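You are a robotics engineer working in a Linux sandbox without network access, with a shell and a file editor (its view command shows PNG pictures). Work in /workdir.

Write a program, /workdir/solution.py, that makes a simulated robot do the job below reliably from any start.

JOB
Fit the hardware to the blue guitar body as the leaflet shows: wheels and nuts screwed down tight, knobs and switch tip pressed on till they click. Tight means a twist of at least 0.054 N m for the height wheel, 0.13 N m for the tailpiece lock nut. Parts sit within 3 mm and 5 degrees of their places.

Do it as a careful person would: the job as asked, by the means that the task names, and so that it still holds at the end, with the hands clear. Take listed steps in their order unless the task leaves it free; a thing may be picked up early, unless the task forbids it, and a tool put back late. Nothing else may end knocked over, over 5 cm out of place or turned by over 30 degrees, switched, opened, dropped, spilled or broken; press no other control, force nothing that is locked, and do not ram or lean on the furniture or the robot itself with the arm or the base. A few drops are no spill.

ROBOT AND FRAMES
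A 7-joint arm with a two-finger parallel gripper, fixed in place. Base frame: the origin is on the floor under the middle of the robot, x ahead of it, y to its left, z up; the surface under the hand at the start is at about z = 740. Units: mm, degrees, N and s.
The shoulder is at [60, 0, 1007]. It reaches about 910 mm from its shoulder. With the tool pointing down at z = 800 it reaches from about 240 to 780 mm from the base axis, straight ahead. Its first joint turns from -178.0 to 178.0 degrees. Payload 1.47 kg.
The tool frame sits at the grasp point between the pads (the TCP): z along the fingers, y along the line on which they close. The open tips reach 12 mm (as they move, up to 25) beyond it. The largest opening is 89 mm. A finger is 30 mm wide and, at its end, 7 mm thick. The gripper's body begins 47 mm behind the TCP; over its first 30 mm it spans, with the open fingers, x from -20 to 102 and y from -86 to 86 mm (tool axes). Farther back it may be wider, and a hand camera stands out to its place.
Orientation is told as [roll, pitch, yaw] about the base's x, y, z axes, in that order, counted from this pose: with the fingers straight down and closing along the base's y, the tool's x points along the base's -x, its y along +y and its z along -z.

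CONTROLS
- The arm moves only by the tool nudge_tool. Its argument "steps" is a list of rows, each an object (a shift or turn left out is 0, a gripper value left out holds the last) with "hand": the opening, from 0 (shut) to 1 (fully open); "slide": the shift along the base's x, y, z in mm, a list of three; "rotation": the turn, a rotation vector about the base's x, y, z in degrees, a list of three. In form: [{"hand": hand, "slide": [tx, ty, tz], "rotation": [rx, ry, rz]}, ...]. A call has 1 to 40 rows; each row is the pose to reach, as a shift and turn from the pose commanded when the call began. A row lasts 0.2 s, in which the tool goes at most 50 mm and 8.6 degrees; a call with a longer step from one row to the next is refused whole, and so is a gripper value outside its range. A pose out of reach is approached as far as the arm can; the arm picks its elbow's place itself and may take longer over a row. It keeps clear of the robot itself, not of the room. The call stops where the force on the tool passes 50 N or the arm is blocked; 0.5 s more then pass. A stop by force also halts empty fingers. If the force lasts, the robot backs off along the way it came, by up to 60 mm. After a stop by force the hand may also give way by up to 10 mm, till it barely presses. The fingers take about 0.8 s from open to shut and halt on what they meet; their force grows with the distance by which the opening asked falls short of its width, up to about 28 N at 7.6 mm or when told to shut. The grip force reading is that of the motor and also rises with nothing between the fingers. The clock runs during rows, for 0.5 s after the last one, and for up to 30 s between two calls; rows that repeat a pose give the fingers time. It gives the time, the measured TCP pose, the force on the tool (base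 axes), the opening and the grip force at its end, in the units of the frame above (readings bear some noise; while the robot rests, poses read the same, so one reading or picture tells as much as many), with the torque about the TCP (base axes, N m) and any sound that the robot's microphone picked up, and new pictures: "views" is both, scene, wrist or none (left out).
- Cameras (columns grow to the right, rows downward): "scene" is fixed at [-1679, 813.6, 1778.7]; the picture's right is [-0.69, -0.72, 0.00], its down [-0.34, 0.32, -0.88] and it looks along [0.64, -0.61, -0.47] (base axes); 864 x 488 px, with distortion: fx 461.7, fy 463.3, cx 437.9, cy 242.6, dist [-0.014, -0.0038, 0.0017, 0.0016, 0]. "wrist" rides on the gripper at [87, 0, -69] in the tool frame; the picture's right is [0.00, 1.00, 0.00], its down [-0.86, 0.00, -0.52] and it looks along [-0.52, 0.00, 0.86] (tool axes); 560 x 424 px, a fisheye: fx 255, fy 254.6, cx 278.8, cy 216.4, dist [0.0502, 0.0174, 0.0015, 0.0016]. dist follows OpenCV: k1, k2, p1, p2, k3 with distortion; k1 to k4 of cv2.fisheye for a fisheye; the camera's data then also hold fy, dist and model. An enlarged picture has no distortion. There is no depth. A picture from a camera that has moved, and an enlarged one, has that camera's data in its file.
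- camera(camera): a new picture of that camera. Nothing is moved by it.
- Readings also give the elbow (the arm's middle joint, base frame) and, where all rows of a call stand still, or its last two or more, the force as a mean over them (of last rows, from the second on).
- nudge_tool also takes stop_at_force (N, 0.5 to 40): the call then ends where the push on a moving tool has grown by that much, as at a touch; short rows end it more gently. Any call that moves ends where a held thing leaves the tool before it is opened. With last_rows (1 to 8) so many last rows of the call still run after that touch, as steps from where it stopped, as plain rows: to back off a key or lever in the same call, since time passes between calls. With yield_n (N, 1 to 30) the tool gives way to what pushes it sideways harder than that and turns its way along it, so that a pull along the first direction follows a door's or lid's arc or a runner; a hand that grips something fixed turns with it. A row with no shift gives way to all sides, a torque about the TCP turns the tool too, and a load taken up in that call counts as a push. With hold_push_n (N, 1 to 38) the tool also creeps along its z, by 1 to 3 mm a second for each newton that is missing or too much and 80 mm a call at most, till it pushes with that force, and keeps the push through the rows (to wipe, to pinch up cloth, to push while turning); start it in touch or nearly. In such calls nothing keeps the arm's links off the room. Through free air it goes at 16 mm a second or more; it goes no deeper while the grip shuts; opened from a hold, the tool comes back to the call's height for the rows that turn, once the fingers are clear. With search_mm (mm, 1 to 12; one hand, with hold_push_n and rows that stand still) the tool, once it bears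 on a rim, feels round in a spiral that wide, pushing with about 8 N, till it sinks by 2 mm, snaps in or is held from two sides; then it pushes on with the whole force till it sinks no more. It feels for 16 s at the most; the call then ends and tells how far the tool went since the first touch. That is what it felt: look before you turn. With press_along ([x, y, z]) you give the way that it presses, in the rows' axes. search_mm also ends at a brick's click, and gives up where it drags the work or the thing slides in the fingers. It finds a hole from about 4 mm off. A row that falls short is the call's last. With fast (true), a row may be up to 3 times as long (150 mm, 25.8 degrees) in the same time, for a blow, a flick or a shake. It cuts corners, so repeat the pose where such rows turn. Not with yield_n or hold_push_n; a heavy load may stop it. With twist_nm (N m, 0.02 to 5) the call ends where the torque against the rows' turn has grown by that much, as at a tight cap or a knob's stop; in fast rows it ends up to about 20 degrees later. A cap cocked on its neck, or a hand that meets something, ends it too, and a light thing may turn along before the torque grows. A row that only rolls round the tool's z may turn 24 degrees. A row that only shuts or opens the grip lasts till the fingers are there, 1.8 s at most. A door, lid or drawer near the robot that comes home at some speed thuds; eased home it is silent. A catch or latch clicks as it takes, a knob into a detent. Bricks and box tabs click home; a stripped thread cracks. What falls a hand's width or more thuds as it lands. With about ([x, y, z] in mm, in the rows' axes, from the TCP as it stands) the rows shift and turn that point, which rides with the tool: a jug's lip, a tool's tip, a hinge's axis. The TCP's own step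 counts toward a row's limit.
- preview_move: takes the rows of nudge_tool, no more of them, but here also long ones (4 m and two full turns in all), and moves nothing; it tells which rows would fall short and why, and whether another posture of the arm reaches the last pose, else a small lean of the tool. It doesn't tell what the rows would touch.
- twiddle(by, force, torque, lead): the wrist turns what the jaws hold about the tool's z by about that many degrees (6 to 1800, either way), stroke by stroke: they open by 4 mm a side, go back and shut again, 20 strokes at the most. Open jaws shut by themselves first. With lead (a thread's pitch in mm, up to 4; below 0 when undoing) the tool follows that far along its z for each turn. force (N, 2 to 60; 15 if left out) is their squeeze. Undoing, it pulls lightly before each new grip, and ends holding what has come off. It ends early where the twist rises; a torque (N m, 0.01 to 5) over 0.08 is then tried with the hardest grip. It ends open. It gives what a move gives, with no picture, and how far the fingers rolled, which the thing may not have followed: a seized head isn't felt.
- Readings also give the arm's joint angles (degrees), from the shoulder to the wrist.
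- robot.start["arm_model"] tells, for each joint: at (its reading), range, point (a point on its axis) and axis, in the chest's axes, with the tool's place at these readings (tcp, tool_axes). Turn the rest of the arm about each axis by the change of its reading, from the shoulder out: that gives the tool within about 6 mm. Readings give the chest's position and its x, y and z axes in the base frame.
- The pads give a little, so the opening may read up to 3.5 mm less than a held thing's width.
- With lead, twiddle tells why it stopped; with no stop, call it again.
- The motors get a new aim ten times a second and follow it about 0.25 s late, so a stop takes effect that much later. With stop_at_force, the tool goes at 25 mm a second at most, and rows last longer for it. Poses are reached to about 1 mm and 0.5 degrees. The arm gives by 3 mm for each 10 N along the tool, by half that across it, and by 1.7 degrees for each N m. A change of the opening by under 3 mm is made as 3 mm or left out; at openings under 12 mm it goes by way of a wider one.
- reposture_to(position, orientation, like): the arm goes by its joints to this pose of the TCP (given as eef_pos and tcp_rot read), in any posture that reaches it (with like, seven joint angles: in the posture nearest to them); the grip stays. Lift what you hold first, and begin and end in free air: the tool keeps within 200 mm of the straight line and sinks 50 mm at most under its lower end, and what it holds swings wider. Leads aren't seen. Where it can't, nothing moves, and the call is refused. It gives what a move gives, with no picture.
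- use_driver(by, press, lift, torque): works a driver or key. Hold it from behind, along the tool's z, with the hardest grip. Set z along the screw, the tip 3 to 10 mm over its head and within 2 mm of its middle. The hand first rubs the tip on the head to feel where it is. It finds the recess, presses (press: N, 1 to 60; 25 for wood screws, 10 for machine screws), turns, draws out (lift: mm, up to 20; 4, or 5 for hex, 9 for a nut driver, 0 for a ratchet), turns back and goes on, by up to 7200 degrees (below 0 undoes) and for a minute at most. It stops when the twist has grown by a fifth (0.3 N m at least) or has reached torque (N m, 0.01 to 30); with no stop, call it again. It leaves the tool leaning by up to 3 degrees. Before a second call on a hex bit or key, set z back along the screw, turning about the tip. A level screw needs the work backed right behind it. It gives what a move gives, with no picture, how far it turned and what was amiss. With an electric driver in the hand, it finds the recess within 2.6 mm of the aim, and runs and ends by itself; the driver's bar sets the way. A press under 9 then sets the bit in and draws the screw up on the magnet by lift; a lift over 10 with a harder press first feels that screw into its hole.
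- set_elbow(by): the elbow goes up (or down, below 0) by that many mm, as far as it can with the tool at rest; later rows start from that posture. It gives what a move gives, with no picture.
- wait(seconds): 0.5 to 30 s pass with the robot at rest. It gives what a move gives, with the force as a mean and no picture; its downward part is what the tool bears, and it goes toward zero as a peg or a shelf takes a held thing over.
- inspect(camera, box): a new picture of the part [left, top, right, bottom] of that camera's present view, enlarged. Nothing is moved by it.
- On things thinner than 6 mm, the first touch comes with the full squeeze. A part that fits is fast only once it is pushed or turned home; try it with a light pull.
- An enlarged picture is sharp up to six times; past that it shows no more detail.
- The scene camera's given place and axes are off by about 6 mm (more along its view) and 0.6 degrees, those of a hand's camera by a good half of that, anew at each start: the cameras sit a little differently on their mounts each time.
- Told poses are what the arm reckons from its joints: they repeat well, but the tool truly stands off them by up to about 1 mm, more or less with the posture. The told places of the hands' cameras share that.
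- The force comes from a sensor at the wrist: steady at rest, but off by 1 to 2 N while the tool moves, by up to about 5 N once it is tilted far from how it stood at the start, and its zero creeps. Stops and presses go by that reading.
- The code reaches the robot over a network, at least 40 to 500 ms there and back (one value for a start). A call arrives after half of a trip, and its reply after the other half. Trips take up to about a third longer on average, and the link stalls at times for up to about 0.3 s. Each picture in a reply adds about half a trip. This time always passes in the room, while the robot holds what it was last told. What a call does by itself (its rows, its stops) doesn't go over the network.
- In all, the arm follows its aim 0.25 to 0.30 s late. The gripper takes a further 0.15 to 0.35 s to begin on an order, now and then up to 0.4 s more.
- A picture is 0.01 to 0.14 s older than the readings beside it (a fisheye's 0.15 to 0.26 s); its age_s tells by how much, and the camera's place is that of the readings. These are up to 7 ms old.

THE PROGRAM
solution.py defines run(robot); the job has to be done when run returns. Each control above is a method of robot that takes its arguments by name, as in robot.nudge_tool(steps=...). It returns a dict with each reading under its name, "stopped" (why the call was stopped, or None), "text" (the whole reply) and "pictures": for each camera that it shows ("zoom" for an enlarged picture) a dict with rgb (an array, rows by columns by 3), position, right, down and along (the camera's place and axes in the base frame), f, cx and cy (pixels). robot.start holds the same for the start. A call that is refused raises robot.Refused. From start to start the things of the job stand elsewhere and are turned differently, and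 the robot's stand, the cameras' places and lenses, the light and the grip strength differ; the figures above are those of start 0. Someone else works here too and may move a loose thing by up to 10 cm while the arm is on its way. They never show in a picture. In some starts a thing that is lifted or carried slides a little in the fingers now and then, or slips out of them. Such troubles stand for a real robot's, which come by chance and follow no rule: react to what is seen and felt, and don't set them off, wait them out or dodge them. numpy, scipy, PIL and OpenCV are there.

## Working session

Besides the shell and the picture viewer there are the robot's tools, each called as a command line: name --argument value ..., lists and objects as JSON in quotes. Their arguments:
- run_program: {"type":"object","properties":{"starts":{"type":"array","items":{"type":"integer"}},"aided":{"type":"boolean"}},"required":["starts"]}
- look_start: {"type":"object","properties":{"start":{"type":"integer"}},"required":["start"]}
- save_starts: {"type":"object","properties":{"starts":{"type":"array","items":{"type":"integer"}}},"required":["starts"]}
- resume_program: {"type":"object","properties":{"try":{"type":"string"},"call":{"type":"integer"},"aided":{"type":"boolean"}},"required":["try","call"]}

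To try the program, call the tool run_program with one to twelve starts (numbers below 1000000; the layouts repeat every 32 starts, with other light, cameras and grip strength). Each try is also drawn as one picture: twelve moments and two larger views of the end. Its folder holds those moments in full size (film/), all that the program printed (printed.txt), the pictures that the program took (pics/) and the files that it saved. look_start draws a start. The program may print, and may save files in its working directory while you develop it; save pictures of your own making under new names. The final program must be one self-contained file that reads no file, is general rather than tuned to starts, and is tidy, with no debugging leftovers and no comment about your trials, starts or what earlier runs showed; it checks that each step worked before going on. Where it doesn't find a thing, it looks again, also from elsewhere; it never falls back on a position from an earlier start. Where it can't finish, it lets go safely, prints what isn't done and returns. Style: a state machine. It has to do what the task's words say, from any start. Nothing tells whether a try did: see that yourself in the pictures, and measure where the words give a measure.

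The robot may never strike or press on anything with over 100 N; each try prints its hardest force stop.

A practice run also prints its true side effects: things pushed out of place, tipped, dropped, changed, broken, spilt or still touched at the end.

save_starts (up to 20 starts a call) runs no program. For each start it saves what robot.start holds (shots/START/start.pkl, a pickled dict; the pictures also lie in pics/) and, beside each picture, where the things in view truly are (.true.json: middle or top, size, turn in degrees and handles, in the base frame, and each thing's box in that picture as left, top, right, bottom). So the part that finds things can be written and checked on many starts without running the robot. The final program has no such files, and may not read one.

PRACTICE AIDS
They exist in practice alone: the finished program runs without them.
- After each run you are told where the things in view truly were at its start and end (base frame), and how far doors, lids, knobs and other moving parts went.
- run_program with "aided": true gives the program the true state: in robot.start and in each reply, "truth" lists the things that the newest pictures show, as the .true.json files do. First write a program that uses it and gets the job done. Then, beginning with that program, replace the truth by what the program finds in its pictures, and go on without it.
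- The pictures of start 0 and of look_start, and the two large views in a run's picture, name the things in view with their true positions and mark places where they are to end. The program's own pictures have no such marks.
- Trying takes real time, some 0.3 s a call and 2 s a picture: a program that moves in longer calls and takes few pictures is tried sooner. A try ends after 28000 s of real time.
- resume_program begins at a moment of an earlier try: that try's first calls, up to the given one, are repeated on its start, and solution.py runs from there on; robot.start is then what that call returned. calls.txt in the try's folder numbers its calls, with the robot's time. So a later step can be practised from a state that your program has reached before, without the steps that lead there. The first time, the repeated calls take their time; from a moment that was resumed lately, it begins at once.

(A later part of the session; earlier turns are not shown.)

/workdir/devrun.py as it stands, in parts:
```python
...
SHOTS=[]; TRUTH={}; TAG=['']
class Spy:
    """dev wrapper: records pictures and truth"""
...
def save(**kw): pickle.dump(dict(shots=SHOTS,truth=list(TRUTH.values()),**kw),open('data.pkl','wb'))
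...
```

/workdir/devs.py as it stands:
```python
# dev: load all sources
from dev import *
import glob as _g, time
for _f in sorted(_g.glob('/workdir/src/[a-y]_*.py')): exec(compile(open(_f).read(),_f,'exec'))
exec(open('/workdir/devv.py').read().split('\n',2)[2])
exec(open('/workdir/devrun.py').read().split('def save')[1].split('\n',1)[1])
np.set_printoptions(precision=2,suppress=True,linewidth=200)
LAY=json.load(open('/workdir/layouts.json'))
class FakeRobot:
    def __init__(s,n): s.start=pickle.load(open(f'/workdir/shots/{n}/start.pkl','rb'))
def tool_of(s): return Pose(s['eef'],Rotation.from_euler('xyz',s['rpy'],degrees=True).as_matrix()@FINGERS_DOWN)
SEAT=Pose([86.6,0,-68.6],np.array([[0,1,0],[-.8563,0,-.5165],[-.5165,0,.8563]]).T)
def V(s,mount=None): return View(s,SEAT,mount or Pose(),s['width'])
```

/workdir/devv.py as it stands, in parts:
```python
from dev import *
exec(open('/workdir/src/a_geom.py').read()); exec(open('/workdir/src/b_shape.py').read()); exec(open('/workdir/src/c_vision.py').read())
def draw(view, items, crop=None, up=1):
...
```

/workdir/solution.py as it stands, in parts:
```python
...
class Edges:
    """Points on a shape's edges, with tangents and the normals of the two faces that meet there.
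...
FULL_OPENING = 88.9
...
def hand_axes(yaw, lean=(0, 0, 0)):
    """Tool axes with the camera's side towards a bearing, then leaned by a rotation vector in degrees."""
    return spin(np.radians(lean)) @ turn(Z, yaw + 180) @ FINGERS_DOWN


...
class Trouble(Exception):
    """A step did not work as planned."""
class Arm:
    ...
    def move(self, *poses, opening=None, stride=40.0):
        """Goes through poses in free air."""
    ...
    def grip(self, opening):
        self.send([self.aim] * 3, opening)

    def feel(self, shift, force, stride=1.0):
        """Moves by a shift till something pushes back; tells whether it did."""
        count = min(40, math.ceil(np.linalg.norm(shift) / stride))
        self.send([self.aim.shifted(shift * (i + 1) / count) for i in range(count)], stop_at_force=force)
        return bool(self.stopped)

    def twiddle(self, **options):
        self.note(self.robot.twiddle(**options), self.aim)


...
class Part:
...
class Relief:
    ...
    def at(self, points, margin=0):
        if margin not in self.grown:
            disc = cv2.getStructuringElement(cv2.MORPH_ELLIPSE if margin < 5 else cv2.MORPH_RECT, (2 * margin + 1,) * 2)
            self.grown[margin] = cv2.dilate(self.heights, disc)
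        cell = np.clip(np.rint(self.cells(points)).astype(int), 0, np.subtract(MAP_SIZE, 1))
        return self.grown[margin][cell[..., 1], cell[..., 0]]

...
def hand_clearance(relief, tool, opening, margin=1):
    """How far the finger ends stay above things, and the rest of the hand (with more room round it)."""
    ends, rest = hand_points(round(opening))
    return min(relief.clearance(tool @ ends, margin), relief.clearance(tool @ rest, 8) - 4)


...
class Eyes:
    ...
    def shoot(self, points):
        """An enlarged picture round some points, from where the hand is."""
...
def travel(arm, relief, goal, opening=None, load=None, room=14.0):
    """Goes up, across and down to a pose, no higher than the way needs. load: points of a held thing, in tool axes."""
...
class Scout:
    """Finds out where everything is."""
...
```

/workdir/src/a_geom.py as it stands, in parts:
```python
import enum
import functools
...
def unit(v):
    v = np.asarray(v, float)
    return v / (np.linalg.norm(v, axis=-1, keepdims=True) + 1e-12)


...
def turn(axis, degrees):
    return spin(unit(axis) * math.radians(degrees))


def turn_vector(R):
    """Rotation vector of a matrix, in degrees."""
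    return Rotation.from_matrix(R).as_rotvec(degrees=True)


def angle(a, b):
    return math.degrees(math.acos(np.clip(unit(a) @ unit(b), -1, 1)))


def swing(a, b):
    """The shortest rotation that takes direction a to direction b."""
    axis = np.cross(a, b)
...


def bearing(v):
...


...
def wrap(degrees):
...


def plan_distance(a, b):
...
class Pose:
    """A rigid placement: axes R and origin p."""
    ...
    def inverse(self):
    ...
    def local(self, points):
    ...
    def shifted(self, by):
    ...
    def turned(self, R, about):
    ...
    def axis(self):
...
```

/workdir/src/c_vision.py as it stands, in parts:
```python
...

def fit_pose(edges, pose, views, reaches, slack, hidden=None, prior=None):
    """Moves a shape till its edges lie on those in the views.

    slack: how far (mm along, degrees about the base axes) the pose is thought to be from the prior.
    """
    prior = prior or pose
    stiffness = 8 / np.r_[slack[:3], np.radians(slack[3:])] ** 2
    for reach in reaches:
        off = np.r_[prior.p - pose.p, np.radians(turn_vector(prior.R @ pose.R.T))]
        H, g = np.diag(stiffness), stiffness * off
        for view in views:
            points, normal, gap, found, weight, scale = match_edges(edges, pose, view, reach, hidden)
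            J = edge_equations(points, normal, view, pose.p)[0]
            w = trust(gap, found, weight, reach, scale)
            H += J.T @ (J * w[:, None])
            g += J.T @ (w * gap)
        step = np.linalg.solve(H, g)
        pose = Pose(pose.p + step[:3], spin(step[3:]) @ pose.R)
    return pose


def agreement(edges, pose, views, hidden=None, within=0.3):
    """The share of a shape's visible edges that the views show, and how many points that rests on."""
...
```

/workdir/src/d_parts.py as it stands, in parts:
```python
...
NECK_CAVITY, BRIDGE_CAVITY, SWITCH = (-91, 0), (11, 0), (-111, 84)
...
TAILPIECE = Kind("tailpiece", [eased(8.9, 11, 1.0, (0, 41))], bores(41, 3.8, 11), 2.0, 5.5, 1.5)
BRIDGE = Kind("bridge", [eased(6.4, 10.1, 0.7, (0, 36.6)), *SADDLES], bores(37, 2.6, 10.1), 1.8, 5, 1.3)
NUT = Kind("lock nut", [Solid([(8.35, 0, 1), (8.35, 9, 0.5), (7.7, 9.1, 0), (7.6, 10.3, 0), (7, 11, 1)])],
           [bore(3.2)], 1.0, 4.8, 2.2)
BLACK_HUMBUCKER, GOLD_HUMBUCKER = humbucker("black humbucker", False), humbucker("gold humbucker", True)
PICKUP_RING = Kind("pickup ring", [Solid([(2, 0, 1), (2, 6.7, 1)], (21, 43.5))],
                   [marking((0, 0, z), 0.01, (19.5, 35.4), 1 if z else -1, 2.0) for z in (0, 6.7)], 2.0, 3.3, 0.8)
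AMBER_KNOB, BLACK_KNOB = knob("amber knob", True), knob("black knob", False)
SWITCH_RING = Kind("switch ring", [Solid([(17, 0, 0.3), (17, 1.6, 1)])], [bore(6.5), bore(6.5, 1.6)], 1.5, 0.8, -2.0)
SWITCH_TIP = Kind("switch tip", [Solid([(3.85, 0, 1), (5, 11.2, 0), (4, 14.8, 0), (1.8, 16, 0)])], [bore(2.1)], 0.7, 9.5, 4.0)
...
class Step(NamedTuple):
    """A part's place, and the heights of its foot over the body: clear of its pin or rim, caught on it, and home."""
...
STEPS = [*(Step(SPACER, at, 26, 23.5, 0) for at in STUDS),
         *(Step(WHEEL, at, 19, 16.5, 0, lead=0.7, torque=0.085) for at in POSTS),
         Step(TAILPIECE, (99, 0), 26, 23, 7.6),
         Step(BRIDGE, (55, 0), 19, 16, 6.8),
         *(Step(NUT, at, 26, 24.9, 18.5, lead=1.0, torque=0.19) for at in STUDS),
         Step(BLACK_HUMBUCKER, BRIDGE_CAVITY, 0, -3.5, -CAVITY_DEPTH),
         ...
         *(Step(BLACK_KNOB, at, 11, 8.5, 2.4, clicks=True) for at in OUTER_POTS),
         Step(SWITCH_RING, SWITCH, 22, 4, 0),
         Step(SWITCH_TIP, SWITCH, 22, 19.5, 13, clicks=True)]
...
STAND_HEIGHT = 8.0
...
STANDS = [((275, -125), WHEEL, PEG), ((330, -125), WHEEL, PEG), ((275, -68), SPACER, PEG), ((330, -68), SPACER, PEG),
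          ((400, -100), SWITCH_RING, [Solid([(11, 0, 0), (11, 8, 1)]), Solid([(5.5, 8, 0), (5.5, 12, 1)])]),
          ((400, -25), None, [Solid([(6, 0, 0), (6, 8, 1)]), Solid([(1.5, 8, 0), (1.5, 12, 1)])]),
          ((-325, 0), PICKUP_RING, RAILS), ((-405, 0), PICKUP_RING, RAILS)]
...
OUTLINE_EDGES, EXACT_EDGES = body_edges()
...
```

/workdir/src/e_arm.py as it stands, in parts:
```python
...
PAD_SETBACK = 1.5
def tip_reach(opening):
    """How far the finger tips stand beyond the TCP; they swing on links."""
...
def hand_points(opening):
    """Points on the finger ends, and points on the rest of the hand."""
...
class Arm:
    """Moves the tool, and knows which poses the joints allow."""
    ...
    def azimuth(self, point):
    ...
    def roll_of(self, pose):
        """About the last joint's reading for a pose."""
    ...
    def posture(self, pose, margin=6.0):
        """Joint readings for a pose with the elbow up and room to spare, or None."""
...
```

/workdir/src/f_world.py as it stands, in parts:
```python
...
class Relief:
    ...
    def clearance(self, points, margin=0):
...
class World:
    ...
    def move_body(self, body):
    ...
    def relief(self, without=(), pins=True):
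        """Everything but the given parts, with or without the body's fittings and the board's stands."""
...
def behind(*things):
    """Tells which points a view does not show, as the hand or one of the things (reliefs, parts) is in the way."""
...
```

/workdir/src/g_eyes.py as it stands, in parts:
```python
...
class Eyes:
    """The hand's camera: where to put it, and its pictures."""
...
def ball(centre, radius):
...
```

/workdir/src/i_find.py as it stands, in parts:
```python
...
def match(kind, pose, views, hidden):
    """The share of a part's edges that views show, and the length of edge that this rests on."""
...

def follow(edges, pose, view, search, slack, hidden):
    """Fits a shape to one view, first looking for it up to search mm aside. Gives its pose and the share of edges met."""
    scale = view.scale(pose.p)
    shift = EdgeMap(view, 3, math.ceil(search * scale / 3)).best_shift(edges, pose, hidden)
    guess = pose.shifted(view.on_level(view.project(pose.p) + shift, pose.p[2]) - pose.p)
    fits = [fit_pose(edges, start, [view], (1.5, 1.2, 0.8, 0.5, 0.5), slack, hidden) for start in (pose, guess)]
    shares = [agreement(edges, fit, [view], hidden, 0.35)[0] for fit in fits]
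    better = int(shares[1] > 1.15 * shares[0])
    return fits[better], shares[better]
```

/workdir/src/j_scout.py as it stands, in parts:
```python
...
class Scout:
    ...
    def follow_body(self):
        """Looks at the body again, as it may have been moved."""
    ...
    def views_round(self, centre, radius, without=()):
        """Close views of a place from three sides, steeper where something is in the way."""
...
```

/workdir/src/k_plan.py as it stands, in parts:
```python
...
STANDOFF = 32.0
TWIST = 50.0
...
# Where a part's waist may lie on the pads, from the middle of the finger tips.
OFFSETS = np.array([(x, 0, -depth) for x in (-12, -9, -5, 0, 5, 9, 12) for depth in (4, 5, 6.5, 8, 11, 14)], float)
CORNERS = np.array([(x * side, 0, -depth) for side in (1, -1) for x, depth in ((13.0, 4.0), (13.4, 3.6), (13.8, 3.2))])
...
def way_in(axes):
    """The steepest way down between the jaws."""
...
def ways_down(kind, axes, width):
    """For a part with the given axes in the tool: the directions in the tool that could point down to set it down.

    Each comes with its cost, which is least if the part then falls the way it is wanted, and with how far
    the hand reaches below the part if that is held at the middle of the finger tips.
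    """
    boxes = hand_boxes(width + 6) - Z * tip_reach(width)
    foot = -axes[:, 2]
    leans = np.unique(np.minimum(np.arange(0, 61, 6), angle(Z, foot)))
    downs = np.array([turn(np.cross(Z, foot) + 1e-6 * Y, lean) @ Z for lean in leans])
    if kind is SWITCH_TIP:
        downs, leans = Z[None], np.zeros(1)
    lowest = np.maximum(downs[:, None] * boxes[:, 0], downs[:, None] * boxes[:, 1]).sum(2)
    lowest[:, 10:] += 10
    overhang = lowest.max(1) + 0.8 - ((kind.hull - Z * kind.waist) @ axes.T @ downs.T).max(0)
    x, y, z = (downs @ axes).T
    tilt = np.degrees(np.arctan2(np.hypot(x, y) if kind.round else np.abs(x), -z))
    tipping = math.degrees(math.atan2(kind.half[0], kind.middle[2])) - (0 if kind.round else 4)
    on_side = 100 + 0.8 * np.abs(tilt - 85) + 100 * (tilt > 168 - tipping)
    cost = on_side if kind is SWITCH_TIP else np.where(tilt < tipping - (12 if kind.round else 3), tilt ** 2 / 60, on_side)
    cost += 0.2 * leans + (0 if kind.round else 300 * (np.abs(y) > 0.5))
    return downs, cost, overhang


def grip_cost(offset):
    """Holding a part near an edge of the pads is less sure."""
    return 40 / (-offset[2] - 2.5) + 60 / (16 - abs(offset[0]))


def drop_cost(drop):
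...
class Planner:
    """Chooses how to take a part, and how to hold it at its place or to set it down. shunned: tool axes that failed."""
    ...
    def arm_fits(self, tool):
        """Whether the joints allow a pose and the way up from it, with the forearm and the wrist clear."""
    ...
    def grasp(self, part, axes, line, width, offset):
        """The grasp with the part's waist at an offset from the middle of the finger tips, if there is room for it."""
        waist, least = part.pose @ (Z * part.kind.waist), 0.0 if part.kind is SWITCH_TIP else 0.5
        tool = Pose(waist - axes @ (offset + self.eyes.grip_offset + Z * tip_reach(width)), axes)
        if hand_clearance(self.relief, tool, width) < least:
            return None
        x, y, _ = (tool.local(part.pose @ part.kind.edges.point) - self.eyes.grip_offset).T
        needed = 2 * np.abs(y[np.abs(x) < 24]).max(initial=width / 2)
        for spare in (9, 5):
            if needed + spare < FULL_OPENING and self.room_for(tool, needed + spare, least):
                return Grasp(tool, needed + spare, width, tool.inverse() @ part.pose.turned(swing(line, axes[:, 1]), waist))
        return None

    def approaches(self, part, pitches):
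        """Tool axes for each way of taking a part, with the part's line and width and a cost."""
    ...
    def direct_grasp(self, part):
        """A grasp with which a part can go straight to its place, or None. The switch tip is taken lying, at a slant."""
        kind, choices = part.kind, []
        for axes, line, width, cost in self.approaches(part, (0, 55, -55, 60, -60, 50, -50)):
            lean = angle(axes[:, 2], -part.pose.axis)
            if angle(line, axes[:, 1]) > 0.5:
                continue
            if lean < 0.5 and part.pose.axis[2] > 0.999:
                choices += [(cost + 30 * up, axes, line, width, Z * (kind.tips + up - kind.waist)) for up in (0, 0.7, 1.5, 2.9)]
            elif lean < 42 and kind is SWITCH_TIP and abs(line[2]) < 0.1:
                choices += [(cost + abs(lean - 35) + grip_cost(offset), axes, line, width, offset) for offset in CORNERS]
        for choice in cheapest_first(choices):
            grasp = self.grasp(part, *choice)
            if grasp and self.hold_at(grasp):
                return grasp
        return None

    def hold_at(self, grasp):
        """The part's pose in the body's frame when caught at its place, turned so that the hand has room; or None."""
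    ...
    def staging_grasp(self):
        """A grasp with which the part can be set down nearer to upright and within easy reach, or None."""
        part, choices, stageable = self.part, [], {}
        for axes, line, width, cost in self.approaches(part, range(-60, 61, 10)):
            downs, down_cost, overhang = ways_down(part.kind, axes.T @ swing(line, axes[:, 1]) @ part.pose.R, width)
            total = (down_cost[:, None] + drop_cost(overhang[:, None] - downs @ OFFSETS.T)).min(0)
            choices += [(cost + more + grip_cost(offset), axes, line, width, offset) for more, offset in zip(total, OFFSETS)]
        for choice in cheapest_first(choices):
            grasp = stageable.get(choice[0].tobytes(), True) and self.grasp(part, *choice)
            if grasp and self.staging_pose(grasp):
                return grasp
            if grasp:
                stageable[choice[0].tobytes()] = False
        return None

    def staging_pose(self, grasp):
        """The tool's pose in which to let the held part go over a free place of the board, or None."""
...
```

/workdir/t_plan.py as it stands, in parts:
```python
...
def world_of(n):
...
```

```bash
cd /workdir; export OMP_NUM_THREADS=1 OPENBLAS_NUM_THREADS=1; cat > t_x.py <<'E'
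from t_plan import *
from collections import Counter
for n,kind,r0 in ((1,NUT,764),(2,TAILPIECE,792),(2,NUT,775),(4,NUT,747),(4,AMBER_KNOB,716),(13,BRIDGE,755),(13,GOLD_HUMBUCKER,832)):
    r=FakeRobot(n); arm=Arm(r); eyes=Eyes(r,arm); w=world_of(n)
    p=[p for p in w.parts if p.kind is kind and abs(plan_distance(p.centre,arm.shoulder)-r0)<1][0]
    P=Planner(arm,eyes,w,p,[s for s in STEPS if s.kind is kind][0],[]); C=Counter(); best=[]
    for axes,line,width,cost in P.approaches(p,range(-60,61,10)):
        for off in OFFSETS[::3]:
            waist=p.pose@(Z*kind.waist); tool=Pose(waist-axes@(off+Z*tip_reach(width)),axes)
            e,rest=hand_points(round(width+5)); a=P.relief.clearance(tool@e,1)>.5; b=P.relief.clearance(tool@rest,8)-4>.5
            if not(a and b): C['ends' if not a else 'rest']+=1; continue
            q=arm.posture(tool,15); q0=arm.posture(tool,0); up=arm.posture(tool.shifted(Z*70),8)
            why='roll' if abs(arm.roll_of(tool))>155 else 'noik' if q0 is None else 'margin' if q is None else 'up' if up is None else 'links' if not P.arm_fits(tool) else 'ok'
            C[why]+=1
            if why=='ok': g=P.grasp(p,axes,line,width,off); C['grasp' if g else 'nograsp']+=1; C['stage']+=bool(g and P.staging_pose(g))
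    print(n,kind.name,w.board.local(p.centre),'az',wrap(arm.azimuth(p.centre)-bearing(w.board.R[:,0])),'leaf',w.board.local(w.leaflet.p),dict(C))
print(arm.limits, arm.points)
E
./py t_x.py
```

```text
1 lock nut [259.99 184.26  -7.5 ] az 72.27613844387281 leaf [ 94.26 237.68 -13.  ] {'ends': 1512}
2 tailpiece [-400.22  152.74    5.5 ] az 118.48792824554931 leaf [131.35 235.19 -13.  ] {'ends': 672}
2 lock nut [309.01 157.68   5.5 ] az 64.67370979413411 leaf [131.35 235.19 -13.  ] {'ends': 1344}
4 lock nut [221.1  193.45  -7.5 ] az 66.86552738648098 leaf [ 70.49 223.52 -13.  ] {'ends': 1680}
4 amber knob [131.3  192.74  -6.  ] az 73.47050527628144 leaf [ 70.49 223.52 -13.  ] {'ends': 2396, 'rest': 36, 'roll': 4}
13 bridge [-439.     99.      6.65] az 124.14720343588982 leaf [ 58.32 198.51 -13.  ] {'ends': 616}
13 gold humbucker [-473.  169.    7.] az 123.37942790310143 leaf [ 58.32 198.51 -13.  ] {'ends': 112}
[[-175.  175.]
 [-116.  118.]
 [-175.  175.]
 [  -3.  181.]
 [-175.  175.]
 [ -95.  178.]
 [-175.  175.]] [[  59.9     0.02 1007.1 ]
 [  59.9     0.02 1007.1 ]
 [  15.18 -195.29 1220.9 ]
 [  64.98 -189.67 1236.5 ]
 [ 399.94  -88.74 1266.3 ]
 [ 399.94  -88.74 1266.3 ]
 [ 469.02  -56.91 1169.3 ]]
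```

```bash
cd /workdir; export OMP_NUM_THREADS=1 OPENBLAS_NUM_THREADS=1; python3 - <<'E'
s=open('src/k_plan.py').read()
s=s.replace("""OFFSETS = np.array([(x, 0, -depth) for x in (-12, -9, -5, 0, 5, 9, 12) for depth in (4, 5, 6.5, 8, 11, 14)], float)""",
"""OFFSETS = np.array([(x, 0, -depth) for x in (-17, -14, -11.5, -9, -5, 0, 5, 9, 11.5, 14, 17)
                    for depth in (-6, -2, 0.5, 2, 3, 4, 5, 6.5, 8, 11, 14)], float)""")
s=s.replace('''def grip_cost(offset):
    """Holding a part near an edge of the pads is less sure."""
    return 40 / (-offset[2] - 2.5) + 60 / (16 - abs(offset[0]))
''','''def grip_cost(kind, axes, offsets):
    """For a part with the given axes in the tool: holding it near an edge of the pads, or far from its waist, is less sure."""
    flat = not kind.round or abs(axes[1, 2]) > 0.9
    extents = np.r_[np.minimum(0.6 * kind.half, 18) * flat, 0.33 * kind.height]
    steps = np.array(list(itertools.product(np.linspace(-1, 1, 5), repeat=3)))
    x, _, z = (offsets[:, None] + steps * extents @ axes.T).T
    bite = np.minimum(15 - np.abs(x), -z - PAD_SETBACK).max(0)
    overhang = np.maximum(np.abs(offsets[:, 0]) - 8, 0) + np.maximum(offsets[:, 2] + 5, 0)
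    return np.where(bite > 1.5, 45 / np.maximum(bite - 0.8, 0.1), np.inf) + overhang + 0.1 * np.abs(offsets[:, 0])
''')
s=s.replace("""                choices += [(cost + abs(lean - 35) + grip_cost(offset), axes, line, width, offset) for offset in CORNERS]""",
"""                choices += [(cost + abs(lean - 35) + 10 * offset[2], axes, line, width, offset) for offset in CORNERS]""")
s=s.replace("""            downs, down_cost, overhang = ways_down(part.kind, axes.T @ swing(line, axes[:, 1]) @ part.pose.R, width)
            total = (down_cost[:, None] + drop_cost(overhang[:, None] - downs @ OFFSETS.T)).min(0)
            choices += [(cost + more + grip_cost(offset), axes, line, width, offset) for more, offset in zip(total, OFFSETS)]
""","""            held = axes.T @ swing(line, axes[:, 1]) @ part.pose.R
            downs, down_cost, overhang = ways_down(part.kind, held, width)
            costs = (down_cost[:, None] + drop_cost(overhang[:, None] - downs @ OFFSETS.T)).min(0) + grip_cost(part.kind, held, OFFSETS)
            lowest = (part.pose @ (Z * part.kind.waist))[2] - OFFSETS @ axes[2] - np.abs(axes[2, :2]) @ (16, width / 2 + 2)
            choices += [(cost + costs[i], axes, line, width, OFFSETS[i]) for i in np.flatnonzero((costs < np.inf) & (lowest > floor))]
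""")
s=s.replace("""        part, choices, stageable = self.part, [], {}
""","""        part, choices, stageable = self.part, [], {}
        floor = self.relief.at(ball(part.centre, 25)).min()
""")
open('src/k_plan.py','w').write(s)
E
time ./py t_plan.py > /tmp/plan.txt; grep -E "FAIL|LOOP|SHOVE" /tmp/plan.txt | cut -c1-200; grep -E " ([4-9]|[0-9][0-9]+)s$" /tmp/plan.txt | cut -c1-150; echo; grep -E "^(1|2|4|6|13|14) " /tmp/plan.txt | sed 's/DIRECT lean0.*//' | cut -c1-160
```

```text
8 bridge T0 r397 SHOVE[ 21.94 -20.46   0.  ] lean0 1s
11 bridge T0 r482 SHOVE[-10.75 -28.01   0.  ] lean0 1s

1 bridge T0 r620 | pick0 cz0.0 w13/47 off[17. -4.] put0 T0 drop-0.0 
1 lock nut T42 r420 | pick0 cz0.0 w17/26 off[ 9. -5.] put24 T18 drop1.0 
1 lock nut T0 r764 | pick20 cz0.0 w17/26 off[-11.5  -2. ] put12 T8 drop0.0 
1 gold humbucker T0 r788 | pick20 cz0.0 w38/47 off[ 5. -5.] put0 T20 drop-0.0 
1 black knob T0 r761 | pick20 cz0.0 w25/34 off[-9. -3.] put12 T8 drop0.0 
1 switch tip T89 r524 | pick0 cz0.0 w10/15 off[ 9. -4.] put0 T89 drop-0.0 DIRECT lean55 off[-13.  -4.] 1s
2 tailpiece T0 r792 | pick30 cz-0.0 w18/27 off[-11.5  -3. ] put0 T30 drop-0.0 
2 lock nut T0 r775 | pick20 cz0.0 w17/26 off[-9. -2.] put12 T8 drop0.0 
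2 lock nut T0 r715 | pick0 cz0.0 w17/26 off[ 5. -4.] put0 T0 drop-0.0 
2 gold humbucker T16 r639 | pick2 cz-0.0 w38/47 off[ 0.  -6.5] put0 T16 drop-0.0 
2 amber knob T0 r774 | pick20 cz0.0 w25/34 off[-9. -3.] put12 T8 drop0.0 
2 amber knob T0 r747 | pick20 cz0.0 w25/34 off[-9. -3.] put12 T8 drop0.0 
2 switch tip T89 r585 DIRECT lean55 off[-13.  -4.] 0s
4 lock nut T0 r747 | pick30 cz0.0 w17/26 off[-11.5  -2. ] put24 T6 drop0.0 
4 gold humbucker T0 r718 | pick10 cz-0.0 w38/47 off[ 0.  -6.5] put0 T10 drop-0.0 
4 amber knob T39 r476 | pick10 cz0.0 w25/34 off[ 5. -5.] put18 T11 drop0.0 
4 amber knob T0 r716 | pick20 cz0.0 w25/34 off[-9. -2.] put12 T8 drop0.0 
4 switch tip T89 r600 | pick0 cz0.0 w10/19 off[ 0. -4.] put0 T89 drop-0.0 DIRECT lean55 off[-13.  -4.] 1s
6 bridge T15 r651 | pick12 cz0.2 w13/18 off[-5. -8.] put0 T9 drop-0.0 
6 lock nut T180 r380 | pick10 cz0.0 w17/22 off[-5. -2.] put60 T110 drop2.0 | pick0 cz0.0 w17/26 off[-11.5  -6.5] put60 T30 drop0.0 
6 lock nut T180 r300 | pick10 cz-0.0 w17/26 off[-5. -2.] put60 T110 drop2.1 | pick0 cz0.0 w17/26 off[-11.5  -6.5] put60 T30 drop0.0 
6 black knob T0 r700 | pick0 cz0.0 w25/34 off[ 9. -5.] put0 T0 drop-0.0 
6 switch tip T89 r728 | pick10 cz0.0 w16/24 off[-9. -3.] put0 T90 drop-0.0 DIRECT lean55 off[-13.  -4.] 1s
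13 bridge T0 r755 | pick20 cz0.0 w13/47 off[-9. -2.] put0 T20 drop-0.0 
13 lock nut T0 r491 | pick0 cz0.0 w17/26 off[ 5. -4.] put0 T0 drop-0.0 
13 gold humbucker T24 r832 | pick30 cz-0.0 w38/47 off[0. 6.] put24 T30 drop0.0 
13 amber knob T0 r739 | pick10 cz0.0 w25/34 off[-5. -4.] put6 T4 drop0.0 
13 black knob T0 r718 | pick10 cz0.0 w25/34 off[-5. -4.] put6 T4 drop0.0 
13 switch tip T88 r626 | pick0 cz0.0 w10/19 off[-11.5  -4. ] put0 T88 drop0.0 DIRECT lean55 off[-13.  -4.] 1s
14 bridge T20 r482 | pick15 cz0.3 w13/22 off[-0. -4.] put0 T14 drop-0.0 
14 lock nut T90 r290 | pick10 cz-0.0 w11/21 off[-9.  -0.5] put48 T42 drop3.6 
14 gold humbucker T34 r711 | pick7 cz-0.1 w38/47 off[ 0. -4.] put6 T27 drop0.0 
14 amber knob T0 r682 | pick0 cz0.0 w25/34 off[ 5. -5.] put0 T0 drop-0.0 
real	0m24.114s
user	0m46.433s
sys	0m0.443s
```

```bash
cd /workdir; python3 - <<'E'
s=open('src/k_plan.py').read()
s=s.replace("""        if hand_clearance(self.relief, tool, width) < least:
            return None
""","""        pinched = part.pose.turned(swing(line, axes[:, 1]), waist)
        if hand_clearance(self.relief, tool, width) < least:
            return None
        if angle(line, axes[:, 1]) > 3 and self.relief.clearance(pinched @ part.kind.edges.point) < -4:
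            return None
""")
s=s.replace("tool.inverse() @ part.pose.turned(swing(line, axes[:, 1]), waist))","tool.inverse() @ pinched)")
s=s.replace("cost += 0.2 * leans + (0 if kind.round else 300 * (np.abs(y) > 0.5))","cost += 0.2 * leans + (0 if kind.round else 80 * y ** 2 + 300 * (np.abs(y) > 0.5))")
open('src/k_plan.py','w').write(s)

s=open('src/c_vision.py').read()
s=s.replace('''def fit_pose(edges, pose, views, reaches, slack, hidden=None, prior=None):
    """Moves a shape till its edges lie on those in the views.

    slack: how far (mm along, degrees about the base axes) the pose is thought to be from the prior.
    """
    prior = prior or pose
    stiffness = 8 / np.r_[slack[:3], np.radians(slack[3:])] ** 2
    for reach in reaches:
        off = np.r_[prior.p - pose.p, np.radians(turn_vector(prior.R @ pose.R.T))]
        H, g = np.diag(stiffness), stiffness * off
''','''def fit_pose(edges, pose, views, reaches, slack, hidden=None, axes=np.eye(3)):
    """Moves a shape till its edges lie on those in the views.

    slack: how far (mm along, degrees about the given axes) the shape is thought to be from where it starts.
    """
    prior, both = pose, np.kron(np.eye(2), axes)
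    stiffness = both @ np.diag(8 / np.r_[slack[:3], np.radians(slack[3:])] ** 2) @ both.T
    for reach in reaches:
        H, g = stiffness.copy(), stiffness @ np.r_[prior.p - pose.p, np.radians(turn_vector(prior.R @ pose.R.T))]
''')
open('src/c_vision.py','w').write(s)

s=open('src/i_find.py').read()
s=s.replace("def follow(edges, pose, view, search, slack, hidden):","def follow(edges, pose, view, search, slack, hidden, axes=np.eye(3)):")
s=s.replace("(1.5, 1.2, 0.8, 0.5, 0.5), slack, hidden) for start","(1.5, 1.2, 0.8, 0.5, 0.5), slack, hidden, axes) for start")
open('src/i_find.py','w').write(s)

s=open('src/d_parts.py').read()
s=s.replace("Step(SWITCH_RING, SWITCH, 22, 4, 0)","Step(SWITCH_RING, SWITCH, 6, 4, 0)")
open('src/d_parts.py','w').write(s)
E
cat > src/m_fit.py <<'E'
# ---------------------------------------------------------------- the job, as a state machine

ATTEMPTS = 12
HOVER_HEIGHT = 32.0
POKES = [(0, 0), (1, 0), (-1, 0), (0, 1), (0, -1), (1, 1), (-1, -1), (1, -1), (-1, 1), (2, 0), (-2, 0), (3, 0), (-3, 0)]


class State(enum.Enum):
    FIND_BODY = enum.auto()
    TRUE_CAMERA = enum.auto()
    SURVEY = enum.auto()
    NEXT_STEP = enum.auto()
    LOCATE = enum.auto()
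    SEARCH = enum.auto()
    PLAN = enum.auto()
    SHOVE = enum.auto()
    PICK = enum.auto()
    RESTAGE = enum.auto()
    HOVER = enum.auto()
    INSERT = enum.auto()
    SCREW = enum.auto()
    PRESS = enum.auto()
    CHECK = enum.auto()
    INSPECT = enum.auto()
    RECOVER = enum.auto()
    GIVE_UP = enum.auto()
    DONE = enum.auto()


class Fitter:
    """Each state has a method of its name, which does that state's work and gives the next state."""

    def __init__(self, robot):
        self.robot, self.arm = robot, Arm(robot)
        self.eyes = Eyes(robot, self.arm)
        self.scout = Scout(robot, self.arm, self.eyes)
        self.placed, self.attempts = {}, collections.Counter()
        self.step = self.part = self.grasp = self.place = self.failed = self.last_seen = None
        self.shunned, self.direct, self.holding, self.inspected = [], False, False, False

    def run(self, state=State.FIND_BODY):
        while state is not State.DONE:
            log(self, state)  # DEV
            try:
                state = getattr(self, state.name.lower())()
            except (Trouble, self.robot.Refused) as trouble:
                print(f"Trouble in {state.name}: {trouble}")
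                self.attempts[self.step] += 1
                self.failed = self.failed if state is State.RECOVER else state
                spent = self.attempts[self.step] > ATTEMPTS
                state = State.DONE if state is State.GIVE_UP else State.GIVE_UP if spent else State.RECOVER
        for step in STEPS:
            if step not in self.placed:
                print(f"Not done: the {step.kind.name} at {step.at} on the body")

    # ------------------------------------------------------------ helpers

    @property
    def world(self):
        return self.scout.world

    def planner(self):
        return Planner(self.arm, self.eyes, self.world, self.part, self.step, self.shunned)

    def loose(self, kind):
        return [part for part in self.world.parts if part.kind is kind and not part.fitted]

    def all_known(self, kinds):
        known = collections.Counter(part.kind for part in self.world.parts)
        return all(known[kind] >= sum(step.kind is kind for step in STEPS) for kind in kinds)

    def jaws_full(self):
        return self.grasp.width - 4 < self.arm.opening < self.grasp.width + 2.5

    def foot_height(self):
        """The height of the held part's foot over the body."""
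        return self.world.body.local((self.arm.tool @ self.grasp.held).p)[2]

    def tool_for(self, height, aside=(0, 0), twist=0.0):
        """The tool's pose with the held part at a height over its place, shifted along the jaws' width and their line."""
        place = self.world.body @ Pose((*self.place.p[:2], height), turn(Z, twist) @ self.place.R)
        tool = place @ self.grasp.held.inverse()
        line = unit(tool.R[:, 1] * [1, 1, 0])
        return tool.shifted(aside[0] * np.cross(Z, line) + aside[1] * line)

    def carry(self, tool):
        travel(self.arm, self.world.relief([self.part]), tool, load=self.grasp.held @ self.part.kind.hull)
        if not self.jaws_full():
            raise Trouble(f"the {self.part.kind.name} has left the jaws")

    def let_go(self, spare):
        """Opens the jaws by some millimetres and draws the hand back."""
        arm = self.arm
        self.part.pose, self.part.views, self.holding = arm.tool @ self.grasp.held, [], False
        arm.grip(min(self.grasp.width + spare, FULL_OPENING))
        self.draw_back()

    def draw_back(self):
        if self.arm.feel(-way_in(self.arm.tool.R) * STANDOFF, 12, 2.5):
            raise Trouble(f"the hand did not come away freely ({self.arm.stopped})")

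    def descend(self, tool, force):
        """Goes straight to a pose, slowly at the end. Tells how far short of it a touch has left the tool."""
        arm, way = self.arm, way_in(tool.R)
        if (tool.p - arm.aim.p) @ way < 4 or not arm.feel(tool.p - 3 * way - arm.aim.p, force, 1.5):
            arm.feel(tool.p - arm.aim.p, force, 0.5)
        return (tool.p - arm.tool.p) @ way

    def beneath(self):
        """The humbucker that the present part is to go round, if it is a pickup ring."""
        return next((part for step, part in self.placed.items() if self.step.kind is PICKUP_RING and step.at == self.step.at), None)

    # ------------------------------------------------------------ getting to know the bench

    def find_body(self):
        self.scout.find_body()
        return State.TRUE_CAMERA

    def true_camera(self):
        self.scout.true_camera()
        return State.SURVEY

    def survey(self):
        world = self.world
        world.parts = [Part(kind, world.board @ Pose((*at, STAND_HEIGHT))) for at, kind, _ in STANDS if kind]
        for zones in (NEAR_ZONES, FAR_ZONES):
            if self.scout.search(zones, False, lambda: self.all_known({step.kind for step in STEPS})):
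                break
        return State.NEXT_STEP

    def next_step(self):
        todo = [step for step in STEPS if step not in self.placed]
        if not todo:
            return State.INSPECT
        self.step, self.part, self.shunned = todo[0], None, []
        return State.LOCATE

    def locate(self):
        choices = self.loose(self.step.kind)
        if self.part not in choices:
            self.part = max(choices, key=lambda part: part.pose.axis[2], default=None)
        if self.part is not None and not self.part.views:
            self.last_seen = self.part.centre
            self.part = self.scout.locate(self.part)
        return State.PLAN if self.part else State.SEARCH

    def search(self):
        """Looks for a missing part where it was last seen, then everywhere."""
        kind = self.step.kind
        nearby = [[tuple(self.world.board.local(self.last_seen)[:2])]] if self.last_seen is not None else []
        for zones in (*nearby, NEAR_ZONES + FAR_ZONES):
            if self.scout.search(zones, True, lambda: self.all_known([kind])):
                break
        if not self.loose(kind):
            self.attempts[self.step] += ATTEMPTS // 3
            raise Trouble(f"no {kind.name} is to be seen")
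        return State.LOCATE

    # ------------------------------------------------------------ taking a part

    def plan(self):
        self.attempts[self.step] += 1
        if self.attempts[self.step] > ATTEMPTS:
            return State.GIVE_UP
        planner = self.planner()
        self.grasp = planner.direct_grasp(self.part)
        self.direct = self.grasp is not None
        self.grasp = self.grasp or planner.staging_grasp()
        return State.PICK if self.grasp else State.SHOVE

    def shove(self):
        """Pushes a part away from what keeps the fingers from it."""
        shove = self.planner().shove()
        if shove is None:
            raise Trouble(f"there is no room to take the {self.part.kind.name}")
        tool, push = shove
        travel(self.arm, self.world.relief(), tool.shifted(-way_in(tool.R) * STANDOFF), FULL_OPENING)
        if self.descend(tool, 3) < 2:
            self.arm.feel(push, 5, 1.5)
            self.arm.feel(-unit(push) * 2, 5)
            self.part.pose = self.part.pose.shifted(0.6 * (self.arm.tool.p - tool.p) * [1, 1, 0])
        self.draw_back()
        self.part.views = []
        return State.LOCATE

    def pick(self):
        arm, part, grasp, kind = self.arm, self.part, self.grasp, self.part.kind
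        travel(arm, self.world.relief(), grasp.tool.shifted(-way_in(grasp.tool.R) * STANDOFF), grasp.opening)
        if self.has_moved(self.eyes.shoot(ball(part.centre, kind.radius + 10))):
            part.views = []
            return State.LOCATE
        self.shunned.append(grasp.tool.R)
        if self.descend(grasp.tool, 3) > 1.6:
            raise Trouble(f"the fingers met something on their way to the {kind.name}")
        held = arm.tool.inverse() @ grasp.tool @ grasp.held
        self.grasp = grasp._replace(held=held.shifted(Y * (grasp.held @ (Z * kind.waist) - held @ (Z * kind.waist))))
        arm.grip(0)
        note("gripped", arm.opening, "of", grasp.width, "F", arm.force, "lean", angle(grasp.tool.axis, -Z))  # DEV
        if not self.jaws_full():
            raise Trouble(f"the jaws shut to {arm.opening:.1f} mm, not to the width of the {kind.name}")
        self.holding = True
        self.draw_back()
        self.shunned.pop()
        return State.HOVER if self.direct else State.RESTAGE

    def has_moved(self, view):
        """Whether a view shows that the part is no longer where the grasp was planned for it."""
        part = self.part
        hidden = behind(self.world.relief([part], pins=False))
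        seen, share = follow(part.kind.edges, part.pose, view, 6, (2, 2, 0.05, 0.05, 0.05, 2), hidden)
        length = match(part.kind, part.pose, [view], hidden)[1]
        note("before grasp", seen.p - part.pose.p, share, length)  # DEV
        self.doubts += 1
        moved = length > 2 * part.kind.radius and (share < 0.35 or np.linalg.norm(seen.p - part.pose.p) > 1.5)
        self.doubts *= moved
        return moved and self.doubts % 3 > 0

    def restage(self):
        """Sets the held part down on a free place of the board, to take it again in a better way."""
        kind = self.part.kind
        tool = self.planner().staging_pose(self.grasp)
        if tool is None:
            raise Trouble(f"there is no place to set the {kind.name} down")
        self.carry(tool.shifted(-way_in(tool.R) * STANDOFF))
        short = self.descend(tool.shifted(way_in(tool.R) * 0.5), 2.5)
        note("set down short", short, "lean", angle(tool.axis, -Z), "T", angle((tool @ self.grasp.held).axis, Z), self.world.board.local(tool.p))  # DEV
        self.let_go(9)
        pose = self.part.pose
        if pose.axis[2] > 0.6:
            pose = pose.turned(swing(pose.axis, Z), self.part.centre)
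        self.part.pose = pose.shifted(Z * (self.world.board.p[2] - (pose @ kind.hull)[:, 2].min()))
        return State.LOCATE

    # ------------------------------------------------------------ fitting it

    def hover(self):
        """Holds the part over its place, and sees in one picture just where the two are."""
        kind = self.part.kind
        for afresh in (False, True):
            if afresh:
                self.scout.follow_body()
            self.place = self.planner().hold_at(self.grasp)
            if self.place is None:
                return State.RESTAGE
            spot = self.world.body @ (*self.step.at, 0)
            top = self.world.relief([self.part]).at(spot, 5) - spot[2]
            self.carry(self.tool_for(max(HOVER_HEIGHT, top + 8 + kind.half[0] * kind.round)))
            centre = self.arm.tool @ self.grasp.held @ kind.middle
            view = self.eyes.shoot(np.vstack([ball(centre, kind.radius + 6), ball(spot + Z * top / 2, kind.radius + 10)]))
            self.sight_part(view)
            if self.sight_place(view) or afresh:
                return State.INSERT

    def sight_part(self, view):
        """Corrects the pose of the part in the jaws."""
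        kind, held = self.part.kind, self.grasp.held
        expected = view.tool @ held
        spin_slack = 0.01 if kind.round else 1
        seen, share = follow(kind.edges, expected, view, 5, (1.5, 1.5, 0.05, 0.3, 0.3, spin_slack), behind(), view.tool.R)
        off = view.tool.R.T @ (seen.p - expected.p)
        note("in hand", off, turn_vector(view.tool.R.T @ seen.R @ expected.R.T @ view.tool.R), share, "free", (lambda f: (view.tool.R.T @ (f.p - expected.p), turn_vector(view.tool.R.T @ f.R @ expected.R.T @ view.tool.R)))(fit_pose(kind.edges, seen, [view], (1, 1, .5, .5), (3, 3, 3, .3, 5, spin_slack), behind(), view.tool.R)))  # DEV
        OVER.append((len(SHOTS) - 1, kind.name, seen.p, seen.R))  # DEV
        if share > 0.35:
            off[0] *= 1 if abs(off[0]) > 1.5 else 1 / 3
            self.grasp = self.grasp._replace(held=Pose(held.p + off, held.R if kind.round else view.tool.R.T @ seen.R))

    def sight_place(self, view):
        """Corrects the body's pose by what shows round the place. Tells whether that was about as expected."""
        world, under = self.world, self.beneath()
        frame = world.body @ Pose((*self.step.at, 0))
        if under:
            edges = under.kind.edges.placed(frame.inverse() @ under.pose)
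        else:
            edges = EXACT_EDGES.placed(frame.inverse() @ world.body)
            edges = Edges(edges.rows[plan_distance(edges.point, np.zeros(3)) < self.part.kind.radius + 12])
        hidden = behind(world.relief([self.part], pins=False), Part(self.part.kind, view.tool @ self.grasp.held))
        seen, share = follow(edges, frame, view, 4, (1, 1, 0.01, 0.01, 0.01, 0.2), hidden)
        note("place", view.tool.R.T @ (seen.p - frame.p), share, agreement(edges, seen, [view], hidden)[1])  # DEV
        good = share > 0.4 and plan_distance(seen.p, frame.p) < 2
        if good:
            world.move_body(seen @ frame.inverse() @ world.body)
        if under:
            lying = world.body.inverse() @ under.pose
            self.place = Pose(lying.p, turn(Z, wrap(2 * bearing(lying.R[:, 0])) / 2) @ self.place.R)
        return good

    def poke(self, aside, height):
        """Lowers the part from a height, twisting it if it is round and meets a rim. Tells how low its foot came."""
        arm, step = self.arm, self.step
        twist = TWIST if step.kind.round else 0
        if arm.aim.p[2] < self.tool_for(height).p[2]:
            arm.move(Pose([*arm.aim.p[:2], self.tool_for(height).p[2]], arm.aim.R), stride=3)
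        start = self.tool_for(height, aside, -twist / 2)
        arm.move(Pose([*start.p[:2], arm.aim.p[2]], start.R))
        note("poke", aside, "off", arm.tool.R.T @ ((arm.tool @ self.grasp.held).p - self.world.body @ self.place.p) * [1, 1, 0], end="")  # DEV
        self.descend(self.tool_for(step.caught - 0.8, aside, -twist / 2), 3)
        note("touch", self.foot_height(), arm.force, end="")  # DEV
        for way in (1, -1):
            before = self.foot_height()
            if before < step.caught:
                break
            arm.feel(-Z * min(3, before - step.caught + 2), 8, 0.4, way * twist, (arm.tool @ self.grasp.held).p)
            note("push", self.foot_height(), arm.force, end="")  # DEV
            if self.foot_height() > before - 0.5:
                break
        note("")  # DEV
        return self.foot_height()

    def insert(self):
        """Gets the part onto its pin or into its rim, and lowers it as far as the hand has room."""
        arm, step = self.arm, self.step
        heights = []
        for aside in POKES:
            heights.append(self.poke(aside, max(heights, default=step.clear) + 2))
            if heights[-1] < step.caught or not self.jaws_full():
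                break
        else:
            if min(heights) > np.median(heights) - 1 or self.poke(POKES[np.argmin(heights)], max(heights) + 2) > min(heights) + 0.6:
                raise Trouble(f"the {step.kind.name} does not go onto its place")
        if not self.jaws_full():
            raise Trouble(f"the {step.kind.name} has left the jaws")
        relief, spare = self.world.relief([self.part]), 4.5
        drops = np.arange(0, self.foot_height() - step.home + 1, 0.5)
        clear = [hand_clearance(relief, arm.aim.shifted(-Z * drop), self.grasp.width + spare) > 0.3 for drop in drops]
        room = drops[np.logical_and.accumulate(clear)].max(initial=0)
        if room > 0.5:
            self.descend(arm.aim.shifted(-Z * room), 5)
        note("lowered", self.foot_height(), "room", room, arm.force)  # DEV
        self.part.fitted = True
        if step.lead:
            self.part.pose, self.holding = arm.tool @ self.grasp.held, False
            return State.SCREW
        self.let_go(spare)
        self.part.pose = Pose(self.world.body @ (*self.place.p[:2], min(step.home + 2 * step.clicks, step.caught)), self.part.pose.R)
        return State.PRESS if step.clicks else State.CHECK

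    def screw(self):
        """Turns the part down till the twist has twice risen to its torque."""
        arm, step, body, kind = self.arm, self.step, self.world.body, self.part.kind
        width = 2 * kind.half[0]
        axes = hand_axes(arm.azimuth(self.part.centre))
        height, tight = body.local(self.part.pose.p)[2], 0

        def at(foot):
            return Pose(body @ (*step.at, foot + kind.tips + tip_reach(width)) - axes @ self.eyes.grip_offset, axes)

        if np.linalg.norm(arm.tool.p - at(height).p) > 5:
            travel(arm, self.world.relief(), at(height + STANDOFF), width + 8)
            if self.descend(at(height), 3) > 2:
                raise Trouble(f"the fingers met something on their way to the {kind.name}")
        arm.grip(width + 8)
        for _ in range(8):
            arm.move(at(height))
            turns = np.clip((height - step.home) / step.lead + 0.5, 1, 3)
            lead = np.clip((height - step.home) / turns, 0.02, step.lead)
            before = arm.tool.p[2]
            arm.twiddle(by=float(360 * turns), lead=float(lead), force=15, torque=step.torque)
            height = max(height + arm.tool.p[2] - before, step.home)
            tight = tight + 1 if "rose to the torque" in (arm.stopped or "") else 0
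            note("twiddle", turns, height, arm.stopped, [l for l in self.robot.last["text"].splitlines() if "rolled" in l or "heard" in l], arm.joints[6])  # DEV
            if tight == 2:
                break
        self.part.pose = body @ Pose((*step.at, height))
        arm.move(at(height))
        dev_tightness(self)  # DEV
        self.draw_back()
        if tight < 2:
            raise Trouble(f"the {kind.name} does not come tight")
        return State.CHECK

    def press(self):
        """Presses the part home from above with the finger tips: till it clicks, if it is one that does."""
        arm, step, relief = self.arm, self.step, self.world.relief([self.part])
        top = self.world.body @ (*step.at, 0) + Z * (self.part.pose.p[2] - self.world.body.p[2] + step.kind.height)
        opening = 0 if step.kind is SWITCH_TIP else 6
        tools = [Pose(top + Z * tip_reach(opening) - R @ self.eyes.grip_offset, R) for R in map(hand_axes, range(0, 360, 30))]
        tool = min(tools, key=lambda tool: abs(arm.roll_of(tool)) + 1000 * (hand_clearance(relief, tool, opening) < 5))
        travel(arm, self.world.relief(), tool.shifted(Z * 15), opening)
        self.descend(tool.shifted(-Z * 10), 2.5)
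        note("press touch", self.world.body.local(arm.tool.p)[2] - tip_reach(opening) - step.kind.height)  # DEV
        clicks = arm.clicks
        for force in (20, 30, 38) if step.clicks else (6,):
            arm.feel(-Z * (force / 3 + 8), force, 0.5)
            note("press", force, self.world.body.local(arm.tool.p)[2] - tip_reach(opening) - step.kind.height, arm.force, arm.clicks - clicks)  # DEV
            arm.move(Pose(tool.p + Z * 1, tool.R), stride=3)
            if arm.clicks > clicks:
                self.part.clicked = True
                break
        self.part.pose = Pose(self.world.body @ (*step.at, step.home), self.part.pose.R)
        self.draw_back()
        return State.CHECK

    def check(self):
        """Looks whether the part sits at its place."""
        world, step, part, kind = self.world, self.step, self.part, self.part.kind
        self.arm.grip(FULL_OPENING)
        views = self.scout.views_round(part.centre, kind.radius + 10, [part])
        hidden = behind(world.relief([part], pins=False))
        pose = fit_pose(kind.edges, part.pose, views, (2, 2, 1.2, 1.2, 0.7, 0.5, 0.5), (2, 2, 2, 3, 3, 3), hidden)
        share = match(kind, pose, views, hidden)[0]
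        off = world.body.local(pose.p) - (*step.at, step.home)
        note("check", off, angle(pose.axis, Z), share, len(views))  # DEV
        OVER.append((len(SHOTS) - 1, kind.name, pose.p, pose.R))  # DEV
        part.pose = pose
        self.placed[step] = part
        return State.NEXT_STEP

    def inspect(self):
        self.arm.move(self.arm.aim.shifted(Z * 30))
        return State.DONE

    # ------------------------------------------------------------ when something has gone wrong

    def recover(self):
        arm = self.arm
        if self.failed in (State.FIND_BODY, State.TRUE_CAMERA, State.SURVEY):
            arm.move(arm.aim.shifted(Z * 40))
            return State.SURVEY if self.failed is State.SURVEY else State.FIND_BODY
        if self.holding and self.jaws_full():
            self.draw_back()
            return State.RESTAGE
        if self.holding:
            self.part.pose, self.holding = arm.tool @ self.grasp.held, False
        if self.failed is State.PICK:
            arm.grip(self.grasp.opening)
        self.draw_back()
        if self.part is not None:
            self.part.views = []
        return State.CHECK if self.part is not None and self.part.fitted else State.LOCATE

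    def give_up(self):
        return State.DONE
E
sed -i 's/^import enum$/import collections\nimport enum/' src/a_geom.py
sed -i 's/        self.shunned, self.direct, self.holding, self.inspected = \[\], False, False, False/&\n        self.doubts = 0/' src/m_fit.py
cat > src/z_run.py <<'E'
def run(robot):
    Fitter(robot).run()
E
cat >> devrun.py <<'E'
OVER=[]; CKPT={}; SPY=[]
def note(*a,end='\n'):
    f=lambda v: f'{v:.2f}' if isinstance(v,(float,np.floating)) else str(v)
    print('   ',' '.join(f(v) for v in a),end=end)
def log(F,state):
    TAG[0]=state.name+' '+(F.step.kind.name if F.step else '')
    if state.name=='NEXT_STEP' or state.name=='SURVEY':
        w=F.world; P=lambda p:(p.p,p.R)
        CKPT[F.robot.n]=dict(state=state.name,body=P(w.body),board=P(w.board),leaflet=P(w.leaflet),clutter=w.clutter,parts=[(p.kind.name,P(p.pose),p.fitted) for p in w.parts],
            placed={STEPS.index(s):w.parts.index(p) for s,p in F.placed.items()},seat=P(F.eyes.seat),mount=P(F.eyes.mount),goff=F.eyes.grip_offset,bias=F.arm.bias,aim=P(F.arm.aim))
        pickle.dump(CKPT,open('ckpt.pkl','wb'))
    if state.name=='NEXT_STEP' and not F.placed:
        for p in F.world.parts[7:]: note(p.kind.name,F.world.board.local(p.centre).round(1),'T%.0f'%angle(p.pose.axis,Z),'%.2f'%match(p.kind,p.pose,p.views,behind())[0] if p.views else '')
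    if state.name not in('PLAN','NEXT_STEP'): print(f"[{F.robot.n} {F.robot.last['time']:.0f}s] {TAG[0]}")
def dev_tightness(F): pass
E
cat > p_full.py <<'E'
def run(robot):
    robot=Spy(robot); F=Fitter(robot)
    try: F.run()
    finally: save(over=OVER,mount=(F.eyes.mount.p,F.eyes.mount.R),seat=(F.eyes.seat.p,F.eyes.seat.R))
E
cat > mk.sh <<'E'
#!/bin/bash
# usage: mk.sh [dev program]  -> solution.py   (no argument: the final program, '# DEV' lines stripped)
cd /workdir
python3 - "$@" <<'P'
import glob,sys,ast
dev=sys.argv[1:]
files=sorted(glob.glob('src/[a-y]_*.py'))+(['devrun.py']+dev if dev else ['src/z_run.py'])
text='\n\n\n'.join(open(f).read().strip('\n') for f in files)+'\n'
if not dev: text=''.join(l for l in text.splitlines(True) if not l.rstrip().endswith('# DEV'))
ast.parse(text); open('solution.py','w').write(text)
P
E
./mk.sh p_full.py; sed -n 1,200p devs.py | grep -n "devrun"
```

```text
6:exec(open('/workdir/devrun.py').read().split('def save')[1].split('\n',1)[1])
```

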